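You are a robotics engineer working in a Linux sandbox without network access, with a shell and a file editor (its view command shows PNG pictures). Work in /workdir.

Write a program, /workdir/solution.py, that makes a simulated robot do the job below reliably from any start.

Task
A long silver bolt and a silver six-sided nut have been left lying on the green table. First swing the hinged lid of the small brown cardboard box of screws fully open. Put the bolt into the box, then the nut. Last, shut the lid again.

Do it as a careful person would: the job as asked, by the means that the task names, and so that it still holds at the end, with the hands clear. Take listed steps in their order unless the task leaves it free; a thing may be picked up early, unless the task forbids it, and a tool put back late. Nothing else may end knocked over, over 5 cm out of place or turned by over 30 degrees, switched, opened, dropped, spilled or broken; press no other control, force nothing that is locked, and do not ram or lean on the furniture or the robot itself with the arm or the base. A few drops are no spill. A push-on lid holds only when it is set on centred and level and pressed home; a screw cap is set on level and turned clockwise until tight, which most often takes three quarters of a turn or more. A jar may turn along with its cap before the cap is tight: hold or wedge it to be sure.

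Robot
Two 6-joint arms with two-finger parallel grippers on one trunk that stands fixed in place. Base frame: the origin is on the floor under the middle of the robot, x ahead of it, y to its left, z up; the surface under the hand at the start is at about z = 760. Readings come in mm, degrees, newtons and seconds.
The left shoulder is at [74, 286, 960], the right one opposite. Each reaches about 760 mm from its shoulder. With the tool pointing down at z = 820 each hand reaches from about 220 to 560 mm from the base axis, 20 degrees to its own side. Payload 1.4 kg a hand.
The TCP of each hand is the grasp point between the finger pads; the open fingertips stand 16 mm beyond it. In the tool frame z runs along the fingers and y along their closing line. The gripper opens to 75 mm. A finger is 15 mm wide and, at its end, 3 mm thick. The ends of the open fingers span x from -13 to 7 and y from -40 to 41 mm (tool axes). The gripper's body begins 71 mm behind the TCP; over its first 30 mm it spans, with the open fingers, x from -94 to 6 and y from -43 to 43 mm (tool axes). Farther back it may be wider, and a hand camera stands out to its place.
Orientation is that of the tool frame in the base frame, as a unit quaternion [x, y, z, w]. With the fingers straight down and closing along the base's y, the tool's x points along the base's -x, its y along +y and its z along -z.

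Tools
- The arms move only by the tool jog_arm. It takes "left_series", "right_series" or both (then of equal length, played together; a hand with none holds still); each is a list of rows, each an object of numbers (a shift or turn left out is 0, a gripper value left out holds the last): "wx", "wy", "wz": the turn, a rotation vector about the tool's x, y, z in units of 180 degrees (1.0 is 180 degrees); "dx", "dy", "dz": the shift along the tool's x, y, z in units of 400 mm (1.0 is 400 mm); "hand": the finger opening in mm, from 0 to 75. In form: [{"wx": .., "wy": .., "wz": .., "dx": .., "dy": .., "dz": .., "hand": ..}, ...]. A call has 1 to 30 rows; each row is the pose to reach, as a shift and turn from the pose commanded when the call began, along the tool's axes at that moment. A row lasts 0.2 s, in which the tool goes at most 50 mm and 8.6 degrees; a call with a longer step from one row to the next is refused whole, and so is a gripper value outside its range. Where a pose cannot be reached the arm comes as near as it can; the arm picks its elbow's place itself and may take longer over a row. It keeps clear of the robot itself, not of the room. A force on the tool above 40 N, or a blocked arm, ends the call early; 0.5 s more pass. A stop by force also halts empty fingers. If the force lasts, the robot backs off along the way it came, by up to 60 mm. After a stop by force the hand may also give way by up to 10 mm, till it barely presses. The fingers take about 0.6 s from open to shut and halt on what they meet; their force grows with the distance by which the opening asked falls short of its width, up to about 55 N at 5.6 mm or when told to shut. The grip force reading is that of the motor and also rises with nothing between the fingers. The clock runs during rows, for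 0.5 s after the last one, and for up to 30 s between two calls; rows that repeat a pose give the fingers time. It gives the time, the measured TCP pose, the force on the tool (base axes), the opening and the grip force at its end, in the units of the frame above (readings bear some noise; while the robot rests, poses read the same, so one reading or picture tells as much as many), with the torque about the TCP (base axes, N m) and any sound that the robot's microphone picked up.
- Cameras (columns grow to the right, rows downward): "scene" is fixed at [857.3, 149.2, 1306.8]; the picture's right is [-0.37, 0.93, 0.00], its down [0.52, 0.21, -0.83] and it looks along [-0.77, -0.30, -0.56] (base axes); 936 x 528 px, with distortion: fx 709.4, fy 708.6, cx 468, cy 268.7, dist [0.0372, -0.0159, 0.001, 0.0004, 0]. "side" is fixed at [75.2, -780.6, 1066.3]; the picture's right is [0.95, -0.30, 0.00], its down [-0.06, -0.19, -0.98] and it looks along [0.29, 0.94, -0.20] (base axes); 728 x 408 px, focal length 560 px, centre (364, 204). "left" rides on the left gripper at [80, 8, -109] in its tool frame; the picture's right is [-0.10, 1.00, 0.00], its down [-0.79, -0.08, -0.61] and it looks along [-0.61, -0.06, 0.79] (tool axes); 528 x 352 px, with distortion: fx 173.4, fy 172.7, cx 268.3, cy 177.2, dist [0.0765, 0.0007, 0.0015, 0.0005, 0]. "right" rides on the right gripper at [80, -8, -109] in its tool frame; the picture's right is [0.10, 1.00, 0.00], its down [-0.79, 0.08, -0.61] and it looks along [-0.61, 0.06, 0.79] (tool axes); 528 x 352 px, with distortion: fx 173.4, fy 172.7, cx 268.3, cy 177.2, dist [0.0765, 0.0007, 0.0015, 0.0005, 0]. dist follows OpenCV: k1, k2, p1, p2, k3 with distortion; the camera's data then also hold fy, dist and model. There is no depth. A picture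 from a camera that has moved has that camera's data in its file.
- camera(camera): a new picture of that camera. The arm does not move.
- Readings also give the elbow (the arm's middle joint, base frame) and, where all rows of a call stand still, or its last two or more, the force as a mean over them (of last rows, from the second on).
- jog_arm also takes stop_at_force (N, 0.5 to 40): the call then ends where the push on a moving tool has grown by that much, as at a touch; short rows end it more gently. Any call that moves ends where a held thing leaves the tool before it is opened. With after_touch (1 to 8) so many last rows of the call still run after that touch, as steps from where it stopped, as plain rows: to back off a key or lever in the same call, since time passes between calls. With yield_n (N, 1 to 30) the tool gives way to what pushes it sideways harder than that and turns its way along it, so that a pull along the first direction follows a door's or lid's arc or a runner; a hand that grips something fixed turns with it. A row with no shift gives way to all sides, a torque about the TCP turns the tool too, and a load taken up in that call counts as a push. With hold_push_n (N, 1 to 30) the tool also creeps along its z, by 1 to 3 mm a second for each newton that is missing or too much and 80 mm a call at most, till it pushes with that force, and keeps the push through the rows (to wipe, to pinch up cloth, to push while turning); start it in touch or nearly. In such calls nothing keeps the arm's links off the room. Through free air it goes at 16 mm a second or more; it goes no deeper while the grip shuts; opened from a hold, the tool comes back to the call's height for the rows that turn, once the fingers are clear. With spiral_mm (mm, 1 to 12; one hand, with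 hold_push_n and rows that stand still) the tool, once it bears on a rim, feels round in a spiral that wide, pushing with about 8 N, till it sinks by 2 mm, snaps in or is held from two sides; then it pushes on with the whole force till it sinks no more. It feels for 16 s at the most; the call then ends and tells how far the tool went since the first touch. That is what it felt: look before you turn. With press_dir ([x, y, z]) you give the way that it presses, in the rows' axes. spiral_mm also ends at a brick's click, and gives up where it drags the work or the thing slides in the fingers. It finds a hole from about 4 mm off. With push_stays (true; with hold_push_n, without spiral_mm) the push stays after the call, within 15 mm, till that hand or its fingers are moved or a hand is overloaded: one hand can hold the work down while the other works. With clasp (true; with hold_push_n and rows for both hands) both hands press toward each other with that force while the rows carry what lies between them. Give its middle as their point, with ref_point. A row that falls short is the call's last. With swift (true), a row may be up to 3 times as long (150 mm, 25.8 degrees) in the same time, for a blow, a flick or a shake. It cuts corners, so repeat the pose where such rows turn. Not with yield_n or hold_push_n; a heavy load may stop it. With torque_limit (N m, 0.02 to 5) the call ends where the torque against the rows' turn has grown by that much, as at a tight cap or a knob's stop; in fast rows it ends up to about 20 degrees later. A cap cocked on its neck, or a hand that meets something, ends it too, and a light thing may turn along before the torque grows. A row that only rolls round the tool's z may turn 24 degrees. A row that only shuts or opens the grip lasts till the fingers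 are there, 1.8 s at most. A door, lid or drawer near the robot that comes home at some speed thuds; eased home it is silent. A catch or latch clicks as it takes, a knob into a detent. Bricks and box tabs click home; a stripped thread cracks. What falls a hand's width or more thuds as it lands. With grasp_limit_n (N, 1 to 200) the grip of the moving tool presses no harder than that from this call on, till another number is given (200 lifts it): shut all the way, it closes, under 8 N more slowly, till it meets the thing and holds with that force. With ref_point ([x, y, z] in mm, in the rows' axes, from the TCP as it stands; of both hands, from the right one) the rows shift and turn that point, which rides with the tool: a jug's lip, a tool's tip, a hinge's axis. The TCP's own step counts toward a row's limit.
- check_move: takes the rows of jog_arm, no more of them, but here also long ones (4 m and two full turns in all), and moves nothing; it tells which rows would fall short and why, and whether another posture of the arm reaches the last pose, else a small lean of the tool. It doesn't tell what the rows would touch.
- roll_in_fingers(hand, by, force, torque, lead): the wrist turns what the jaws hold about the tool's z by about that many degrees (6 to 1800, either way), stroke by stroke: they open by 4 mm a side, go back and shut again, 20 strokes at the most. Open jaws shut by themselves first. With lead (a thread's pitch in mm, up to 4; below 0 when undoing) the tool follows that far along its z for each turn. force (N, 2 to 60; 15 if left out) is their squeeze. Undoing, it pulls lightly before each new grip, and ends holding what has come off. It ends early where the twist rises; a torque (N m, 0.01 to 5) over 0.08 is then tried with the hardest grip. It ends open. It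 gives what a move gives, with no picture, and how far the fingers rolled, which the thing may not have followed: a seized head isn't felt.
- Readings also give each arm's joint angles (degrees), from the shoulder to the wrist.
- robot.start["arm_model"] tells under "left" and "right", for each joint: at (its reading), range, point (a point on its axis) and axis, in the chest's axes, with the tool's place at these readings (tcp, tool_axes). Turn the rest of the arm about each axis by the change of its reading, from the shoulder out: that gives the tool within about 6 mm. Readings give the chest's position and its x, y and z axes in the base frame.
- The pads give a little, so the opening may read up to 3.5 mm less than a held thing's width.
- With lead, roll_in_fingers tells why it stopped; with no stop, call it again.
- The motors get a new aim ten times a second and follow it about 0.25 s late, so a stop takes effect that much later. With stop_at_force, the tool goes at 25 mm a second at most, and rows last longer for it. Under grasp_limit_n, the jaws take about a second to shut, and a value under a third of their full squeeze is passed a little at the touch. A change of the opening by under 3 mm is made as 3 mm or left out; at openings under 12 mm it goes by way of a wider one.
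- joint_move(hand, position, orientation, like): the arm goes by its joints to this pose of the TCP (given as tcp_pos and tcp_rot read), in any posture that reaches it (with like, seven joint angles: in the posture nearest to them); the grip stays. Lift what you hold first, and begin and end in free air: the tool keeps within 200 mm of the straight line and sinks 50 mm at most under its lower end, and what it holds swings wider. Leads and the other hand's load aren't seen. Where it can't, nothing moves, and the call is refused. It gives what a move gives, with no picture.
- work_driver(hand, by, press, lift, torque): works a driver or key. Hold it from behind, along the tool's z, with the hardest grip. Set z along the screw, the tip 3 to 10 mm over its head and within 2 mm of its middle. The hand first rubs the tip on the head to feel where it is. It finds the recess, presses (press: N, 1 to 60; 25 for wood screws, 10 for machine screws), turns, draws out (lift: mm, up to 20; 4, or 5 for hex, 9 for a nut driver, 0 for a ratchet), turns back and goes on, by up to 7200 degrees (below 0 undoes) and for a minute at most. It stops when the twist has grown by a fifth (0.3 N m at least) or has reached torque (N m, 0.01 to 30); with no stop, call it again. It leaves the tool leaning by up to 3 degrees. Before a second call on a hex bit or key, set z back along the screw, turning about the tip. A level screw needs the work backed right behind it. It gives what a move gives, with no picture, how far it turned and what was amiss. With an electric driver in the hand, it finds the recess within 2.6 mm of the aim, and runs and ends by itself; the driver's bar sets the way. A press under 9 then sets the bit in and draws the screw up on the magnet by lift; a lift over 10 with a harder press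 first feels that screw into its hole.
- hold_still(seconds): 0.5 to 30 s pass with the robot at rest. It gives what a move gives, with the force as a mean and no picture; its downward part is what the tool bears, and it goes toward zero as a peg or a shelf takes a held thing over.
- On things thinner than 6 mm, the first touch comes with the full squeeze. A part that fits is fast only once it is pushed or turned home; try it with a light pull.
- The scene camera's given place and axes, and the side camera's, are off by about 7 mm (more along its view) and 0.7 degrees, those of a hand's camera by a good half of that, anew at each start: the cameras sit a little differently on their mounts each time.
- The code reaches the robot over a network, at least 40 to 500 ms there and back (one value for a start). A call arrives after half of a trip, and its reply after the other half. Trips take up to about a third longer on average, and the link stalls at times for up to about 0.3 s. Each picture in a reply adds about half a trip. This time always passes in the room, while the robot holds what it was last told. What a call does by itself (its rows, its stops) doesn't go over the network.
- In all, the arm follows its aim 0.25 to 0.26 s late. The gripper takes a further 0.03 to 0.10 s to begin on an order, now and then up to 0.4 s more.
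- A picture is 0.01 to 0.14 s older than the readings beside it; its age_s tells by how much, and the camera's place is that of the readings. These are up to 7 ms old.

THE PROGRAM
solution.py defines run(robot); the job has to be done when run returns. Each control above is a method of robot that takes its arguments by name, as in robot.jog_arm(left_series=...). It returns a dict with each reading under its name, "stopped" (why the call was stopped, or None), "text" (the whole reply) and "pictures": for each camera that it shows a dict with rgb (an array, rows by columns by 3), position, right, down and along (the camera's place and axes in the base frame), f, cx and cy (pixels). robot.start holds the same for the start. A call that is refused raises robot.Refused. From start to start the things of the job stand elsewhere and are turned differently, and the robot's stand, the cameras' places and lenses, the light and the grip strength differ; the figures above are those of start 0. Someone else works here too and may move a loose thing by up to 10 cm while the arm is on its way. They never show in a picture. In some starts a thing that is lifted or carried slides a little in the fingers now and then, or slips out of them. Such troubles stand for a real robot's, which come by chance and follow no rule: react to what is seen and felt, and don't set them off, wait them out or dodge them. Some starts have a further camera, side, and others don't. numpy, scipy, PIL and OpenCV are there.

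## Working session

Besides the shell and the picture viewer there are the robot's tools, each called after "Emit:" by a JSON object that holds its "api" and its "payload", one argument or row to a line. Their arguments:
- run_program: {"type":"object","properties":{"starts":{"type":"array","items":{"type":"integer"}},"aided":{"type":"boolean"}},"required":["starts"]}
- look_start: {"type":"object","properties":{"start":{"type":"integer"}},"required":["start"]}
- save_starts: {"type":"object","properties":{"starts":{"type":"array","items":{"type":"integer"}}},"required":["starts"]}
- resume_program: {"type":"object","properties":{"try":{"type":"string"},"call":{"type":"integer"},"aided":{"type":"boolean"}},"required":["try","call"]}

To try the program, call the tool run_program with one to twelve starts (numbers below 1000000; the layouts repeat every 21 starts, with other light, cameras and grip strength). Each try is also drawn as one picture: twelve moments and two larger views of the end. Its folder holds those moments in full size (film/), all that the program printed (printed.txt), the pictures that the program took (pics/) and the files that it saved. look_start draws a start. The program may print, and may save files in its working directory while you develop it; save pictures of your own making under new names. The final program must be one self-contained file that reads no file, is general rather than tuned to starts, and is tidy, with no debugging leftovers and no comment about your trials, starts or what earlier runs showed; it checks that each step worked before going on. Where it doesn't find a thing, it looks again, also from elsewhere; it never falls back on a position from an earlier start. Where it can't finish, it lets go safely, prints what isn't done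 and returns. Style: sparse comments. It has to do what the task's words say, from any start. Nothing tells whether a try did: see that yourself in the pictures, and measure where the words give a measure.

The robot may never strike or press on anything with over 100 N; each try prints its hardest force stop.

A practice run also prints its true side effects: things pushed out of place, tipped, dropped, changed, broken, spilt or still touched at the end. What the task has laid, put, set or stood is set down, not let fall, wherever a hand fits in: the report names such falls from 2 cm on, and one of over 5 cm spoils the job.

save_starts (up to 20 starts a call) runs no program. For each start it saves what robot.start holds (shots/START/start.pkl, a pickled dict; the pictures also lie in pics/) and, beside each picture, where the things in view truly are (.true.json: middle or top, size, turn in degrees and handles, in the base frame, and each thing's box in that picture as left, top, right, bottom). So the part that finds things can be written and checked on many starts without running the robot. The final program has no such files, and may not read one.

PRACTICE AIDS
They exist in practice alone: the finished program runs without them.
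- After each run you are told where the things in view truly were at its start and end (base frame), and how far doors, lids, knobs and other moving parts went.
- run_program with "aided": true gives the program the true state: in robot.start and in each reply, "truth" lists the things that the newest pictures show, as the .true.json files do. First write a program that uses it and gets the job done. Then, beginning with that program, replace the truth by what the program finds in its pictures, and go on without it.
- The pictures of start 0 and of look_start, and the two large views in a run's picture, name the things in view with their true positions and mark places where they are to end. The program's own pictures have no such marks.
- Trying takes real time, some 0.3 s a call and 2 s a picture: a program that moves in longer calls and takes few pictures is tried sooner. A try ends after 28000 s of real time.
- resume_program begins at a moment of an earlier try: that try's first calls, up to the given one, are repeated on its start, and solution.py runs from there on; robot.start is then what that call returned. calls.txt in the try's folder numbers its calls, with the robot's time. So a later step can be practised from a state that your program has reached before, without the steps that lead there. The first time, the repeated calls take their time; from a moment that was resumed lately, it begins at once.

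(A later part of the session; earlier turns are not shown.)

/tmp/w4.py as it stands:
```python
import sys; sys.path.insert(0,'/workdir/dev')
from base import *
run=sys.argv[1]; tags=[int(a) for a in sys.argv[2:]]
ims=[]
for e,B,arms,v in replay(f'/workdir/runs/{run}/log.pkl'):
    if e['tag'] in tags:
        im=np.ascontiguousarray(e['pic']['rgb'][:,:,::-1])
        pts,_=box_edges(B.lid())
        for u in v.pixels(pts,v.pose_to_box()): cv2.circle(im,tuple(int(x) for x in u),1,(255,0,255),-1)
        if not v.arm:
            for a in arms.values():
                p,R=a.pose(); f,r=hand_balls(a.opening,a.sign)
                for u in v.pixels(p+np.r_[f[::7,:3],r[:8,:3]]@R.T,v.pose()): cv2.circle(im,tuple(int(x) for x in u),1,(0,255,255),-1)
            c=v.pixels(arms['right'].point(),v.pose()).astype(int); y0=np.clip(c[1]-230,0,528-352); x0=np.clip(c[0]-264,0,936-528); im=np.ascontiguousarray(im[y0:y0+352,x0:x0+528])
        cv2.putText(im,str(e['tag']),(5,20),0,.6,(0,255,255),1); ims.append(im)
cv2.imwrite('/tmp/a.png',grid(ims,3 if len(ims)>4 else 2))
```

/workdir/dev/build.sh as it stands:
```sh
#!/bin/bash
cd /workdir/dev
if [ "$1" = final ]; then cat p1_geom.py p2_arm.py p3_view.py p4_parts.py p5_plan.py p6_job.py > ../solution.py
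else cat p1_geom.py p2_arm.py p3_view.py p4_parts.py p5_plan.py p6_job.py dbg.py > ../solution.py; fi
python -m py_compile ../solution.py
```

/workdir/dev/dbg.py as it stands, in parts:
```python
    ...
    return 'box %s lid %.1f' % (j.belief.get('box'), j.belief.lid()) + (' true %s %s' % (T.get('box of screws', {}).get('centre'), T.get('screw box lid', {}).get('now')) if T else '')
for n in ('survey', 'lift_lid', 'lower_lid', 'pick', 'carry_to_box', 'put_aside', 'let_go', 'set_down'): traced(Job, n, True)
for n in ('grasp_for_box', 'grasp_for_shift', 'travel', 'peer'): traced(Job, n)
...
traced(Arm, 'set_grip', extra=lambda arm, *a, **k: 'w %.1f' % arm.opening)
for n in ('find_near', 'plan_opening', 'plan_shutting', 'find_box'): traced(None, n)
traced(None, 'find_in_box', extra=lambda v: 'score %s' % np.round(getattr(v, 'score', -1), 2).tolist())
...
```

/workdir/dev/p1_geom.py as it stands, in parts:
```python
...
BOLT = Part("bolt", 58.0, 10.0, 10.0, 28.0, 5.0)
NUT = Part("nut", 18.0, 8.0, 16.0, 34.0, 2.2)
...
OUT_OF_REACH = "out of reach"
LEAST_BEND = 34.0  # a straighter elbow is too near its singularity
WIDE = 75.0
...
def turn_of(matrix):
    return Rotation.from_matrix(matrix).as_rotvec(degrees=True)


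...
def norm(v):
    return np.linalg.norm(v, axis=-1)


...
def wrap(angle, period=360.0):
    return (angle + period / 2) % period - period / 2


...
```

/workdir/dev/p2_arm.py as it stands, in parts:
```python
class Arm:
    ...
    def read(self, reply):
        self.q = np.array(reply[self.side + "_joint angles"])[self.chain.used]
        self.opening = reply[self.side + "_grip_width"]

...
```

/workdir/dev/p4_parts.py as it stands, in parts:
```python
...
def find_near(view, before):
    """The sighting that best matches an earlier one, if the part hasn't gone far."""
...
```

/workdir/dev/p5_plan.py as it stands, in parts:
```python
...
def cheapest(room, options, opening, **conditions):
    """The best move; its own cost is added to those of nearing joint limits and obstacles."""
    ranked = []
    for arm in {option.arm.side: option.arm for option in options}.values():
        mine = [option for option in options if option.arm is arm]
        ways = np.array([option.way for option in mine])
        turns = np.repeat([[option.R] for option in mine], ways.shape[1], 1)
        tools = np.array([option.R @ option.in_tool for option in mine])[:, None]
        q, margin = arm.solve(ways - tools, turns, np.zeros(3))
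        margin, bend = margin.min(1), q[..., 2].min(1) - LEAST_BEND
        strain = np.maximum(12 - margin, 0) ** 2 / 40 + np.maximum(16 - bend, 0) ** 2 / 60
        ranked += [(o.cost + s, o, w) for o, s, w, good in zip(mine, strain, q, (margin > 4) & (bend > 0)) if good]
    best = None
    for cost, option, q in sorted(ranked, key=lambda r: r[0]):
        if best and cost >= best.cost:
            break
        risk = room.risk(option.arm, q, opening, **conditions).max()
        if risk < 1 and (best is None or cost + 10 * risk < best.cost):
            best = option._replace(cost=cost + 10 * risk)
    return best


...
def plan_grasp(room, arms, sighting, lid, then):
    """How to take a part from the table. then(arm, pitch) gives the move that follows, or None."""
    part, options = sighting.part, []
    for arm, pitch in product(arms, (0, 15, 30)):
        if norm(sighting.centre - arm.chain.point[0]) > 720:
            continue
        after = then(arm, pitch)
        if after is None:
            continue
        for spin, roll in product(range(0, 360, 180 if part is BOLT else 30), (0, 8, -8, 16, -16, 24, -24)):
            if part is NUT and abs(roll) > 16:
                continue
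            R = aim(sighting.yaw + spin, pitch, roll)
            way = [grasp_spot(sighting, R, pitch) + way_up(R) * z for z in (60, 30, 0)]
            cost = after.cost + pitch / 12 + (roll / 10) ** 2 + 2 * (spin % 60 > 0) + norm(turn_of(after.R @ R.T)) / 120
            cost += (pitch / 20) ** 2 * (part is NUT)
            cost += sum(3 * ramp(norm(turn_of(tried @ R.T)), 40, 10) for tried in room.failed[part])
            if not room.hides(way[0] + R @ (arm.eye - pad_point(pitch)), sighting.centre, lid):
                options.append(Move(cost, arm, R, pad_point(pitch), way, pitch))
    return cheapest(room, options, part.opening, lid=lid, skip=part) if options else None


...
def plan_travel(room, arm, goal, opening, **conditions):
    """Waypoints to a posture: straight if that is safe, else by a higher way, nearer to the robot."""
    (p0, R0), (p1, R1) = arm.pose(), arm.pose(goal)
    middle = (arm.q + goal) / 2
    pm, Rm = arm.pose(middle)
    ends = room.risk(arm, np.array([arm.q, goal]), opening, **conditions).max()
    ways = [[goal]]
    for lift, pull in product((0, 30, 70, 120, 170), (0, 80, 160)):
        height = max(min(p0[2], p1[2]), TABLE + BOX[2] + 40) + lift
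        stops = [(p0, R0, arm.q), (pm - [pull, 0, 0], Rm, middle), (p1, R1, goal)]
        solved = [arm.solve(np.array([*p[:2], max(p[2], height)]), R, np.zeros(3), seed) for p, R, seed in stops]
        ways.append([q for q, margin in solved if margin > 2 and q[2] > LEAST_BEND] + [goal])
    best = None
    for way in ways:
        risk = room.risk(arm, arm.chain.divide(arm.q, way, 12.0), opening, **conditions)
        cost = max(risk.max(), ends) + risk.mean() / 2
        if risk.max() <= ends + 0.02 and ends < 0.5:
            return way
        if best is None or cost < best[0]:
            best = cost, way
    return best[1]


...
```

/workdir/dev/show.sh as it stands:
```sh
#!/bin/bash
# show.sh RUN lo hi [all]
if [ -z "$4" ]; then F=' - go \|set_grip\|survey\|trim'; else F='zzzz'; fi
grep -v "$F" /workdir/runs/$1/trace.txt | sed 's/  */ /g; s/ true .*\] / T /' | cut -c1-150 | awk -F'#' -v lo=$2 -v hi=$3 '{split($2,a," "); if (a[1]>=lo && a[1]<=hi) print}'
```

View /tmp/a.png

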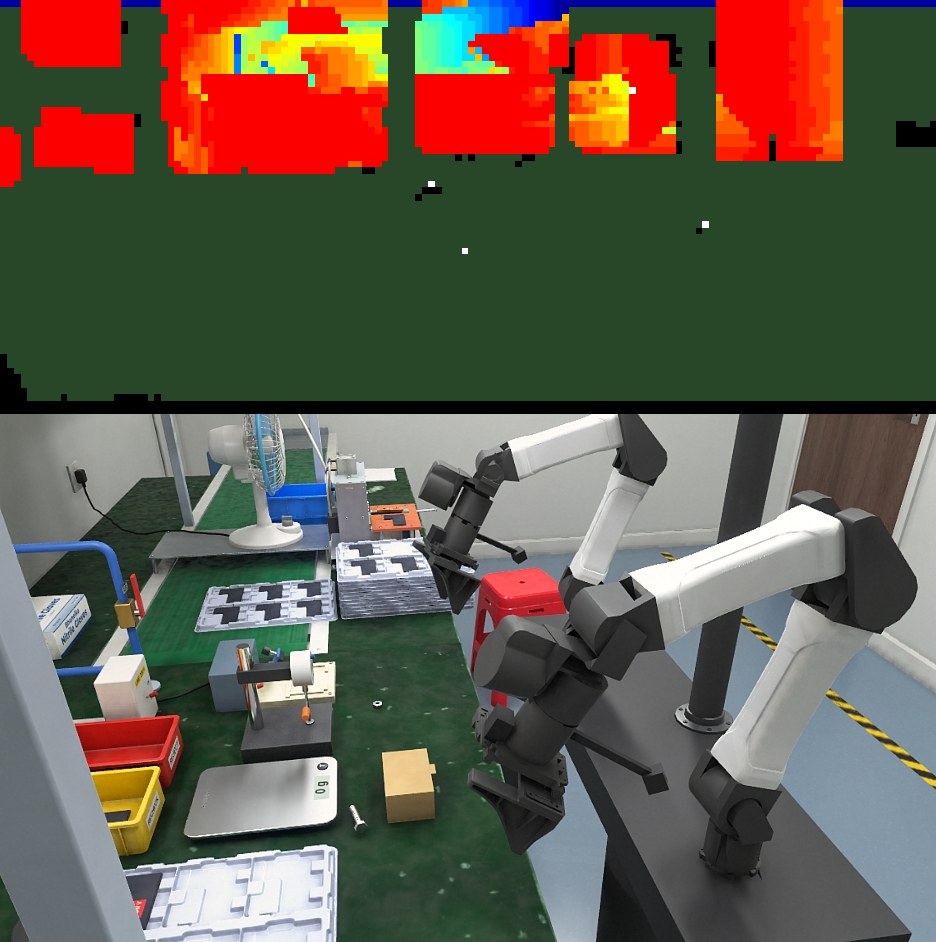

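```bash
cd /workdir/dev; python - <<'E'
s=open('p5_plan.py').read()
s=s.replace('''        for spin, roll in product(range(0, 360, 180 if part is BOLT else 30), (0, 8, -8, 16, -16, 24, -24)):
            if part is NUT and abs(roll) > 16:
                continue
''','''        spins, rolls = ((0, 180), range(-24, 25, 4)) if part is BOLT else (range(0, 360, 15), (0, 6, -6, 11, -11, 16, -16))
        for spin, roll in product(spins, rolls):
''')
s=s.replace('''            cost = after.cost + pitch / 12 + (roll / 10) ** 2 + 2 * (spin % 60 > 0) + norm(turn_of(after.R @ R.T)) / 120
            cost += (pitch / 20) ** 2 * (part is NUT)
''','''            cost = after.cost + pitch / 12 + (roll / 10) ** 2 + norm(turn_of(after.R @ R.T)) / 120
            if part is NUT:
                cost += (pitch / 20) ** 2 + abs(wrap(spin, 60)) / 15
''')
s=s.replace('''        margin, bend = margin.min(1), q[..., 2].min(1) - LEAST_BEND
        strain = np.maximum(12 - margin, 0) ** 2 / 40 + np.maximum(16 - bend, 0) ** 2 / 60
        ranked += [(o.cost + s, o, w) for o, s, w, good in zip(mine, strain, q, (margin > 4) & (bend > 0)) if good]
''','''        margin, spare = margin.min(1), q[..., 2].min(1) - LEAST_BEND
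        strain = np.maximum(12 - margin, 0) ** 2 / 40 + np.maximum(20 - spare, 0) ** 2 / 60
        ranked += [(o.cost + s, o, w) for o, s, w, good in zip(mine, strain, q, (margin > 4) & (spare > 0)) if good]
''')
s=s.replace("q[2] > LEAST_BEND]","q[2] > LEAST_BEND + 6]")
open('p5_plan.py','w').write(s)
s=open('p1_geom.py').read()
s=s.replace("LEAST_BEND = 34.0","LEAST_BEND = 30.0")
open('p1_geom.py','w').write(s)
s=open('dbg.py').read()
s=s.replace("for n in ('survey', 'lift_lid'","for n in ('touch_down', 'survey', 'lift_lid'").replace("for n in ('find_near', ","for n in ('is_gone', 'find_near', ")
open('dbg.py','w').write(s)
E
./build.sh; time python /tmp/w8.py | grep 'L12\|L11\|L9\|L8\|L6\|L1 \|L18' | sed 's/open.*| bolt/bolt/'
```

```text
L18 box 425 | bolt 1.3 l y-58 p0 r0 e106 drop 1.0 l y-89 p0 r0 e50 | nut 2.7 r y-66 p0 r6 e97 drop 1.0 r y91 p0 r0 e59
L12 box 377 | bolt 12.6 l y30 p30 r-21 e128 drop 1.3 l y-90 p30 r0 e92 | nut 8.8 r y-64 p0 r16 e109 drop 1.0 r y90 p0 r0 e86
L11 box 471 | bolt 4.5 l y36 p15 r-8 e98 drop 1.0 l y-90 p15 r0 e51 | nut 5.9 r y-91 p0 r16 e84 drop 1.3 r y90 p0 r-8 e51
L9 box 420 | bolt 9.3 l y24 p30 r-17 e118 drop 1.3 l y-90 p30 r0 e89 | nut 1.1 r y78 p0 r0 e97 drop 1.0 r y90 p0 r0 e61
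L8 box 423 | bolt 8.8 l y-119 p0 r24 e117 drop 1.0 l y-90 p0 r0 e69 | nut 1.4 r y88 p0 r0 e82 drop 1.3 r y90 p0 r-8 e51
L6 box 420 | bolt SHIFT 8.7 r y110 p30 r-10 e63 | nut 1.5 r y68 p0 r-6 e95 drop 1.0 r y90 p0 r0 e58
L1 box 415 | bolt 6.2 l y-123 p0 r16 e120 drop 1.0 l y-89 p0 r0 e71 | nut 1.4 r y87 p0 r0 e101 drop 1.3 r y91 p0 r-8 e56
real	0m57.812s
user	1m4.032s
sys	0m0.543s
```

Emit:
{"api": "run_program", "payload": {
  "starts": [117,137,138,134,132],
  "aided": true
}}

```text
start 117: the program ran to its end; ended at 1146 s after 625 calls; force stops 0; side effects: none; picture: runs/017_start117/film.png
truly, at the start (base frame, mm): screw box lid middle [379.0, -50.0, 811.0], turned to -0.0 degrees (shut 0.0, open 115.0); spare bolt middle [443.0, 107.0, 769.0], turned -153.0 degrees; box of screws top [380.0, -50.0, 761.0], turned -90.0 degrees; spare nut middle [452.0, -131.0, 764.0], turned 129.0 degrees; box of screws middle [380.0, -50.0, 785.0], turned -90.0 degrees; gauge zero key middle [519.0, -250.0, 921.0], slid to -0.0 (shut 0.0, open 2.0); orange gauge lifter middle [538.0, -225.0, 828.0], slid to -0.0 (shut 0.0, open 20.0); small steel-top scale tare button middle [514.0, -130.0, 779.0], slid to -0.0 (shut 0.0, open 2.0); thickness gauge middle [575.0, -250.0, 855.0], turned -90.0 degrees; small steel-top scale middle [600.0, -75.0, 769.0], turned -90.0 degrees
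truly, at the end (base frame, mm): screw box lid middle [384.0, -49.0, 811.0], turned to -0.0 degrees (shut 0.0, open 115.0); spare bolt middle [365.0, -38.0, 770.0], turned 90.0 degrees; box of screws top [384.0, -49.0, 761.0], turned -92.0 degrees; spare nut middle [380.0, -78.0, 770.0], turned 141.0 degrees; gauge zero key middle [519.0, -250.0, 921.0], slid to -0.0 (shut 0.0, open 2.0); orange gauge lifter middle [538.0, -225.0, 828.0], slid to -0.0 (shut 0.0, open 20.0); lot card middle [535.0, 410.0, 760.0], turned -97.0 degrees; thickness gauge middle [575.0, -250.0, 855.0], turned -90.0 degrees; insulating tape strip middle [502.0, 515.0, 763.0], turned -90.0 degrees; box of screws middle [384.0, -49.0, 785.0], turned -92.0 degrees; tape liner plate middle [513.0, 538.0, 761.0], turned -90.0 degrees; small steel-top scale tare button middle [552.0, -135.0, 779.0], slid to -0.0 (shut 0.0, open 2.0); blue tester clamp middle [614.0, -461.0, 816.0], turned to 61.9 degrees (shut 0.0, open 62.0); insulating tape strip middle [502.0, 561.0, 763.0], turned -90.0 degrees; ink pad middle [664.0, 420.0, 767.0], turned -90.0 degrees; rubber stamp middle [615.0, 545.0, 799.0], turned -76.0 degrees
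truly, parts that move: screw box lid turns from 0 (shut) to 115 (open) degrees: -0 at the start, -0 to 117.8 on the way, -0 at the end; gauge zero key slides from 0 (shut) to 2 (open) mm: -0 at the start, -0 to -0 on the way, -0 at the end; orange gauge lifter slides from 0 (shut) to 20 (open) mm: -0 at the start, -0 to -0 on the way, -0 at the end; small steel-top scale tare button slides from 0 (shut) to 2 (open) mm: -0 at the start, -0 to -0 on the way, -0 at the end; blue tester clamp turns from 0 (shut) to 62 (open) degrees: 61.9 at the start, 61.9 to 61.9 on the way, 61.9 at the end; cell tabs turns from 0 (shut) to 20 (open) degrees: -0 at the start, -0 to -0 on the way, -0 at the end; cell tabs turns from 0 (shut) to 20 (open) degrees: -0 at the start, -0 to -0 on the way, -0 at the end; cell tabs turns from 0 (shut) to 20 (open) degrees: -0 at the start, -0 to -0 on the way, -0 at the end
Done: the bolt and the nut are in the box, and its lid is shut.

start 137: the program ran to its end; ended at 258 s after 157 calls; force stops 0; side effects: none; picture: runs/017_start137/film.png
truly, at the start (base frame, mm): screw box lid middle [479.0, 0.0, 811.0], turned to -0.0 degrees (shut 0.0, open 115.0); spare bolt middle [492.0, 219.0, 769.0], turned 41.0 degrees; spare nut middle [553.0, -113.0, 764.0], turned -91.0 degrees; box of screws middle [480.0, 0.0, 785.0], turned -90.0 degrees; gauge zero key middle [619.0, -200.0, 921.0], slid to -0.0 (shut 0.0, open 2.0); small steel-top scale tare button middle [614.0, -80.0, 779.0], slid to -0.0 (shut 0.0, open 2.0); orange gauge lifter middle [638.0, -175.0, 828.0], slid to -0.0 (shut 0.0, open 20.0)
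truly, at the end (base frame, mm): screw box lid middle [480.0, 0.0, 811.0], turned to -0.0 degrees (shut 0.0, open 115.0); spare bolt middle [484.0, 10.0, 770.0], turned -91.0 degrees; spare nut middle [483.0, -29.0, 765.0], turned 85.0 degrees; gauge zero key middle [619.0, -200.0, 921.0], slid to -0.0 (shut 0.0, open 2.0); box of screws middle [480.0, 0.0, 785.0], turned -90.0 degrees; orange gauge lifter middle [638.0, -175.0, 828.0], slid to -0.0 (shut 0.0, open 20.0); lot card middle [635.0, 460.0, 760.0], turned -97.0 degrees; thickness gauge middle [675.0, -200.0, 855.0], turned -90.0 degrees; insulating tape strip middle [602.0, 565.0, 763.0], turned -90.0 degrees; small steel-top scale tare button middle [614.0, -80.0, 779.0], slid to -0.0 (shut 0.0, open 2.0); blue tester clamp middle [714.0, -411.0, 816.0], turned to 61.9 degrees (shut 0.0, open 62.0)
truly, parts that move: screw box lid turns from 0 (shut) to 115 (open) degrees: -0 at the start, -0 to 116.9 on the way, -0 at the end; gauge zero key slides from 0 (shut) to 2 (open) mm: -0 at the start, -0 to -0 on the way, -0 at the end; small steel-top scale tare button slides from 0 (shut) to 2 (open) mm: -0 at the start, -0 to -0 on the way, -0 at the end; orange gauge lifter slides from 0 (shut) to 20 (open) mm: -0 at the start, -0 to -0 on the way, -0 at the end; tester power switch turns from -22 (shut) to 22 (open) degrees: 22 at the start, 22 to 22 on the way, 22 at the end; top pedestal drawer slides from 0 (shut) to 455 (open) mm: 0 at the start, 0 to 0 on the way, 0 at the end; blue tester clamp turns from 0 (shut) to 62 (open) degrees: 61.9 at the start, 61.9 to 61.9 on the way, 61.9 at the end
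Done: the bolt and the nut are in the box, and its lid is shut.

start 138: the program ran to its end; ended at 251 s after 140 calls; force stops 0; side effects: none; picture: runs/017_start138/film.png
truly, at the start (base frame, mm): screw box lid middle [379.0, -50.0, 811.0], turned to -0.0 degrees (shut 0.0, open 115.0); spare bolt middle [443.0, 107.0, 769.0], turned -153.0 degrees; spare nut middle [452.0, -131.0, 764.0], turned 129.0 degrees; box of screws middle [380.0, -50.0, 785.0], turned -90.0 degrees; gauge zero key middle [519.0, -250.0, 921.0], slid to -0.0 (shut 0.0, open 2.0); orange gauge lifter middle [538.0, -225.0, 828.0], slid to -0.0 (shut 0.0, open 20.0); small steel-top scale tare button middle [514.0, -130.0, 779.0], slid to -0.0 (shut 0.0, open 2.0); thickness gauge middle [575.0, -250.0, 855.0], turned -90.0 degrees; small steel-top scale middle [600.0, -75.0, 769.0], turned -90.0 degrees; cell tray middle [655.0, 175.0, 766.0], turned -90.0 degrees; lot card middle [535.0, 410.0, 760.0], turned -97.0 degrees
truly, at the end (base frame, mm): screw box lid middle [379.0, -50.0, 811.0], turned to -0.0 degrees (shut 0.0, open 115.0); spare bolt middle [379.0, -37.0, 770.0], turned 96.0 degrees; spare nut middle [379.0, -84.0, 770.0], turned -96.0 degrees; gauge zero key middle [519.0, -250.0, 921.0], slid to -0.0 (shut 0.0, open 2.0); orange gauge lifter middle [538.0, -225.0, 828.0], slid to -0.0 (shut 0.0, open 20.0); lot card middle [535.0, 410.0, 760.0], turned -97.0 degrees; thickness gauge middle [575.0, -250.0, 855.0], turned -90.0 degrees; box of screws middle [380.0, -50.0, 785.0], turned -90.0 degrees; small steel-top scale tare button middle [514.0, -130.0, 779.0], slid to -0.0 (shut 0.0, open 2.0); insulating tape strip middle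 [502.0, 515.0, 763.0], turned -90.0 degrees; tape liner plate middle [513.0, 538.0, 761.0], turned -90.0 degrees; blue tester clamp middle [614.0, -461.0, 816.0], turned to 61.9 degrees (shut 0.0, open 62.0); insulating tape strip middle [502.0, 561.0, 763.0], turned -90.0 degrees; tester power switch middle [637.0, -378.0, 801.0], turned to 22.0 degrees (shut -22.0, open 22.0); ink pad middle [664.0, 420.0, 767.0], turned -90.0 degrees; cell tray middle [655.0, 175.0, 766.0], turned -90.0 degrees
truly, parts that move: screw box lid turns from 0 (shut) to 115 (open) degrees: -0 at the start, -0 to 117.2 on the way, -0 at the end; gauge zero key slides from 0 (shut) to 2 (open) mm: -0 at the start, -0 to -0 on the way, -0 at the end; orange gauge lifter slides from 0 (shut) to 20 (open) mm: -0 at the start, -0 to -0 on the way, -0 at the end; small steel-top scale tare button slides from 0 (shut) to 2 (open) mm: -0 at the start, -0 to -0 on the way, -0 at the end; blue tester clamp turns from 0 (shut) to 62 (open) degrees: 61.9 at the start, 61.9 to 61.9 on the way, 61.9 at the end; tester power switch turns from -22 (shut) to 22 (open) degrees: 22 at the start, 22 to 22 on the way, 22 at the end; cell tabs turns from 0 (shut) to 20 (open) degrees: -0 at the start, -0 to -0 on the way, -0 at the end; cell tabs turns from 0 (shut) to 20 (open) degrees: -0 at the start, -0 to -0 on the way, -0 at the end
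Done: the bolt and the nut are in the box, and its lid is shut.

start 134: the program ran to its end; ended at 173 s after 93 calls; force stops 0; side effects: none; picture: runs/017_start134/film.png
truly, at the start (base frame, mm): screw box lid middle [429.0, 50.0, 811.0], turned to -0.0 degrees (shut 0.0, open 115.0); spare bolt middle [495.0, 170.0, 769.0], turned 61.0 degrees; box of screws top [430.0, 50.0, 761.0], turned -90.0 degrees; spare nut middle [318.0, 3.0, 764.0], turned 146.0 degrees; box of screws middle [430.0, 50.0, 785.0], turned -90.0 degrees; gauge zero key middle [569.0, -150.0, 921.0], slid to -0.0 (shut 0.0, open 2.0); orange gauge lifter middle [588.0, -125.0, 828.0], slid to -0.0 (shut 0.0, open 20.0); small steel-top scale tare button middle [564.0, -30.0, 779.0], slid to -0.0 (shut 0.0, open 2.0); thickness gauge middle [625.0, -150.0, 855.0], turned -90.0 degrees
truly, at the end (base frame, mm): screw box lid middle [429.0, 50.0, 811.0], turned to -0.0 degrees (shut 0.0, open 115.0); spare bolt middle [430.0, 61.0, 770.0], turned 89.0 degrees; box of screws top [430.0, 50.0, 761.0], turned -90.0 degrees; spare nut middle [434.0, 16.0, 770.0], turned 149.0 degrees; gauge zero key middle [569.0, -150.0, 921.0], slid to -0.0 (shut 0.0, open 2.0); orange gauge lifter middle [588.0, -125.0, 828.0], slid to -0.0 (shut 0.0, open 20.0); box of screws middle [430.0, 50.0, 785.0], turned -90.0 degrees; blue tester clamp middle [664.0, -361.0, 816.0], turned to 61.9 degrees (shut 0.0, open 62.0); thickness gauge middle [625.0, -150.0, 855.0], turned -90.0 degrees; lot card middle [585.0, 510.0, 760.0], turned -97.0 degrees; small steel-top scale tare button middle [564.0, -30.0, 779.0], slid to -0.0 (shut 0.0, open 2.0); insulating tape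 strip middle [552.0, 615.0, 763.0], turned -90.0 degrees; cell tray middle [705.0, 275.0, 766.0], turned -90.0 degrees
truly, parts that move: screw box lid turns from 0 (shut) to 115 (open) degrees: -0 at the start, -0 to 114.8 on the way, -0 at the end; gauge zero key slides from 0 (shut) to 2 (open) mm: -0 at the start, -0 to -0 on the way, -0 at the end; orange gauge lifter slides from 0 (shut) to 20 (open) mm: -0 at the start, -0 to -0 on the way, -0 at the end; small steel-top scale tare button slides from 0 (shut) to 2 (open) mm: -0 at the start, -0 to -0 on the way, -0 at the end; blue tester clamp turns from 0 (shut) to 62 (open) degrees: 61.9 at the start, 61.9 to 61.9 on the way, 61.9 at the end
Done: the bolt and the nut are in the box, and its lid is shut.

start 132: the program ran to its end; ended at 447 s after 246 calls; force stops 0; side effects: none; picture: runs/017_start132/film.png
truly, at the start (base frame, mm): screw box lid middle [429.0, 0.0, 811.0], turned to -0.0 degrees (shut 0.0, open 115.0); spare bolt middle [511.0, 43.0, 769.0], turned -77.0 degrees; spare nut middle [467.0, -284.0, 764.0], turned -41.0 degrees; box of screws middle [430.0, 0.0, 785.0], turned -90.0 degrees; gauge zero key middle [569.0, -200.0, 921.0], slid to -0.0 (shut 0.0, open 2.0); orange gauge lifter middle [588.0, -175.0, 828.0], slid to -0.0 (shut 0.0, open 20.0); small steel-top scale tare button middle [564.0, -80.0, 779.0], slid to -0.0 (shut 0.0, open 2.0); thickness gauge middle [625.0, -200.0, 855.0], turned -90.0 degrees; small steel-top scale middle [650.0, -25.0, 769.0], turned -90.0 degrees
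truly, at the end (base frame, mm): screw box lid middle [483.0, 0.0, 843.0], turned to 115.9 degrees (shut 0.0, open 115.0); spare bolt middle [461.0, 102.0, 768.0], turned -82.0 degrees; spare nut middle [467.0, -284.0, 764.0], turned -41.0 degrees; gauge zero key middle [569.0, -200.0, 921.0], slid to -0.0 (shut 0.0, open 2.0); orange gauge lifter middle [588.0, -175.0, 828.0], slid to -0.0 (shut 0.0, open 20.0); thickness gauge middle [625.0, -200.0, 855.0], turned -90.0 degrees; M5 socket screw middle [438.0, 34.0, 765.0], turned -12.0 degrees; lot card middle [585.0, 460.0, 760.0], turned -97.0 degrees; M5 socket screw middle [454.0, 35.0, 765.0], turned 172.0 degrees; M5 socket screw middle [454.0, -34.0, 765.0], turned 166.0 degrees; box of screws middle [430.0, 0.0, 785.0], turned -90.0 degrees; blue tester clamp middle [664.0, -411.0, 816.0], turned to 61.9 degrees (shut 0.0, open 62.0); small steel-top scale tare button middle [564.0, -80.0, 779.0], slid to -0.0 (shut 0.0, open 2.0); M5 socket screw middle [438.0, -2.0, 765.0], turned 172.0 degrees; M5 socket screw middle [454.0, -2.0, 765.0], turned -18.0 degrees; tester power switch middle [687.0, -328.0, 801.0], turned to 22.0 degrees (shut -22.0, open 22.0)
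truly, parts that move: screw box lid turns from 0 (shut) to 115 (open) degrees: -0 at the start, -0 to 115.9 on the way, 115.9 at the end; gauge zero key slides from 0 (shut) to 2 (open) mm: -0 at the start, -0 to -0 on the way, -0 at the end; orange gauge lifter slides from 0 (shut) to 20 (open) mm: -0 at the start, -0 to -0 on the way, -0 at the end; small steel-top scale tare button slides from 0 (shut) to 2 (open) mm: -0 at the start, -0 to -0 on the way, -0 at the end; blue tester clamp turns from 0 (shut) to 62 (open) degrees: 61.9 at the start, 61.9 to 61.9 on the way, 61.9 at the end; tester power switch turns from -22 (shut) to 22 (open) degrees: 22 at the start, 22 to 22 on the way, 22 at the end; cell tabs turns from 0 (shut) to 20 (open) degrees: -0 at the start, -0 to -0 on the way, -0 at the end; cell tabs turns from 0 (shut) to 20 (open) degrees: -0 at the start, -0 to -0 on the way, -0 at the end
Not done: put in the bolt, put in the nut, shut the lid (the bolt could not be brought into the box).
```

```bash
cd /workdir/dev; cat > dg.sh <<'E'
#!/bin/bash
./show.sh $1 $2 $3 all | grep 'STOP\|set_grip 0\|< pick\|grasp_for_shift\|grasp_for_box\|find_near.*None\|> put_aside\|= False\|find_in\|> l[io][fw]\|take_stock\|is_gone' | sed 's/^ *[0-9.]* //; s/\(\.[0-9]\)[0-9]*/\1/g; s/ end \[[^]]*\]//; s/take_stock \[.*\] = None/stock/; s/the held thing left.*/SLIP/; s/stopped in row//; s/grasp_for_//; s/ yaw / y/g; s/ pitch / p/; s/ roll / r/; s/ - / /; s/([0-9.]*s)//' | awk '!seen[$0]++' | cut -c1-110
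E
chmod +x dg.sh; ./dg.sh 017_start132 0 300 | head -60
```

```text
#0 stock bolt[505.4 34.7] y100 w0.7 nut[ 461.9 -291.6] y20 w1.3 
#5 stock bolt[499.7 36. ] y100 w0.9 nut[ 456.4 -290.5] y20 w2.1 
#5 box bolt = None 
#5 shift bolt = Move(8.2 right y100 p15 r-8) 
#13 find_near right bolt[498.1 37.9] y103 w1.0 = None 
#13 is_gone right bolt[498.1 37.9] y103 w1.0 = True 
#14 < pick = None 
#18 stock nut[ 453.2 -288.5] y20 w1.8 bolt[498.1 37.9] y103 w0.3 
#20 stock nut[ 453.2 -288.5] y20 w1.8 bolt[498.1 37.9] y103 w0.3 
#22 stock nut[ 453.2 -288.5] y20 w2.4 bolt[498.1 37.9] y103 w0.3 
#24 stock nut[ 453.2 -288.5] y20 w2.9 bolt[498.1 37.9] y103 w0.3 
#26 stock nut[ 453.2 -288.5] y20 w3.2 bolt[498.1 37.9] y103 w0.3 
#29 stock nut[ 453.2 -288.5] y20 w4.0 bolt[498.1 37.9] y103 w0.3 
#31 stock nut[ 453.2 -288.5] y20 w4.0 bolt[498.1 37.9] y103 w0.3 
#33 stock nut[ 450.3 -284.6] y18 w4.9 bolt[450.4 81.4] y91 cut w0.6 
#33 box bolt = Move(7.9 right y91 p0 r-20) 
#33 box nut = Move(2.9 right y78 p15 r0) 
#33 > lift_lid 
#55 stock nut[ 451.1 -283.2] y20 w2.2 bolt[450.4 81.4] y91 cut w0.5 
#55 box bolt = None 
#55 shift bolt = None 
#55 > lower_lid 
#68 stock nut[ 450.2 -281.7] y21 w2.2 bolt[450.4 81.4] y91 cut w0.3 
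#70 stock nut[ 450.2 -281.7] y21 w2.2 bolt[445.2 91.4] y94 w1.3 
#70 box bolt = Move(8.0 right y94 p0 r-20) 
#70 box nut = Move(2.9 right y81 p15 r0) 
#70 > lift_lid 
#89 stock nut[ 449. -279.6] y21 w2.2 bolt[445.2 91.4] y94 w0.5 
#89 > lift_lid 
#107 stock nut[ 448.9 -279.6] y21 w2.2 bolt[445.2 91.4] y94 w0.5 
#107 box bolt = Move(8.0 right y94 p0 r-20) 
#110 box bolt = Move(3.8 right y96 p15 r-12) 
#123 < pick = None 
#127 stock nut[ 449.1 -279.7] y21 w1.7 bolt[441.4 104.6] y94 cut w0.5 
#127 box bolt = Move(3.8 right y94 p15 r-12) 
#143 set_grip 0 = None w 8.4 
#144 < pick = Move(3.8 right y94 p15 r-12) 
#145 STOPPED  4 (right hand): SLIP
#145 travel right [ 41.1 45.1 68.7 51.6 78.7 -47. ] 0 = False 
#147 > put_aside bolt Move(3.8 right y94 p15 r-12)
#153 stock nut[ 449.1 -280. ] y21 w2.2 bolt[439.4 101.9] y90 w0.5 
#153 box bolt = Move(3.8 right y90 p15 r-12) 
#156 box bolt = Move(3.8 right y93 p15 r-12) 
#170 < pick = None 
#174 stock nut[ 449. -280.1] y21 w2.2 bolt[439. 101.9] y90 w0.9 
#174 box bolt = Move(3.8 right y90 p15 r-12) 
#177 box bolt = Move(3.9 right y93 p15 r-12) 
#191 < pick = None 
#195 stock nut[ 448.9 -280.2] y20 w2.2 bolt[438.9 101.9] y90 w0.9 
#195 box bolt = Move(3.8 right y90 p15 r-12) 
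#198 box bolt = Move(3.9 right y93 p15 r-12) 
#207 < pick = None 
#211 stock nut[ 448.9 -280.2] y21 w2.2 bolt[438.8 101.9] y90 w0.9 
#211 box bolt = Move(3.8 right y90 p15 r-12) 
#214 box bolt = Move(3.8 right y93 p15 r-12) 
#223 < pick = None 
#227 stock nut[ 449. -280.2] y20 w2.2 bolt[438.6 102. ] y90 w0.9 
#227 box bolt = Move(3.8 right y90 p15 r-12) 
#230 box bolt = Move(3.8 right y94 p15 r-12) 
#242 < pick = None 
```

```bash
cd /workdir/dev; ./show.sh 017_start132 177 191 all | cut -c1-125;  ./show.sh 017_start132 153 156 | cut -c1-125; python /tmp/w4.py 017_start132 13 16 30 155 158 $(grep 'find_near' ../runs/017_start132/trace.txt | awk -F'#' '{split($2,a," "); if (a[1]>181 && a[1]<=191) print a[1]}' | tail -1)
```

```text
336.1 #177 - look right scene = [right,scene] box [410.3 2. 0.6] lid 115.8 T 115.9 
336.1 #177 - find_near right bolt[439. 101.9] yaw 90 w0.9 = bolt[438.5 112.4] yaw 93 cut w0.3 
336.1 #177 - grasp_for_box bolt = Move(3.9 right yaw 93 pitch 15 roll -12 end [438.5 110.9 762. ]) 
338.8 #178 - travel right [ 50.7 59.5 47.2 49.5 89.1 -39.1] 28.00 = True 
338.8 #180 - look right scene = [right,scene] box [410.2 2.1 0.8] lid 115.9 T 115.9 
338.8 #180 - find_near right bolt[438.5 112.4] yaw 93 cut w0.3 = bolt[438.5 107.8] yaw 94 cut w0.3 
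344.6 #184 - go [433.6 106.3 786. ] . [ 3. 0. 16.] = None err [ 0.2 0.6 -1.2] w 27.9 
344.6 #185 - find_near right bolt[438.5 107.8] yaw 94 cut w0.3 = bolt[438. 111.1] yaw 94 cut w0.3 
349.1 #189 - go [437.3 106.3 768. ] . [ 3. 0. 16.] = None err [ 0.4 -0.7 0.2] w 27.9 
349.1 #190 - find_near right bolt[438.5 107.8] yaw 94 cut w0.3 = bolt[437.2 122.7] yaw 93 cut w0.3 
351.1 #191 - go [426.2 110.9 822. ] . [ 3. 0. 16.] = None err [1. 3.2 4.4] w 27.9 
351.1 #191 < pick = None 
351.1 #191 > survey 
289.5 #153 - look scene right left = [scene,right,left] box [411.3 1.8 0.4] lid 114.9 T 115.9 (5.3s)
289.5 #153 - take_stock [scene,right,left] = None nut[ 449.1 -280. ] yaw 21 w2.2 bolt[439.4 101.9] yaw 90 w0.5 
289.5 #153 - grasp_for_box bolt = Move(3.8 right yaw 90 pitch 15 roll -12 end [439.3 100.4 762. ]) 
289.5 #153 > pick bolt .
289.5 #153 - grasp_for_box bolt = Move(3.8 right yaw 90 pitch 15 roll -12 end [439.3 100.4 762. ]) 
302.8 #154 - travel right [ 49.9 57.5 51.2 48. 90.4 -37.1] 28.00 = True 
302.8 #156 - look right scene = [right,scene] box [410.3 2.1 0.6] lid 115.7 T 115.9 
302.8 #156 - find_near right bolt[439.4 101.9] yaw 90 w0.5 = bolt[438.6 110.5] yaw 93 cut w0.3 
302.8 #156 - grasp_for_box bolt = Move(3.8 right yaw 93 pitch 15 roll -12 end [438.6 109. 762. ]) 
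```

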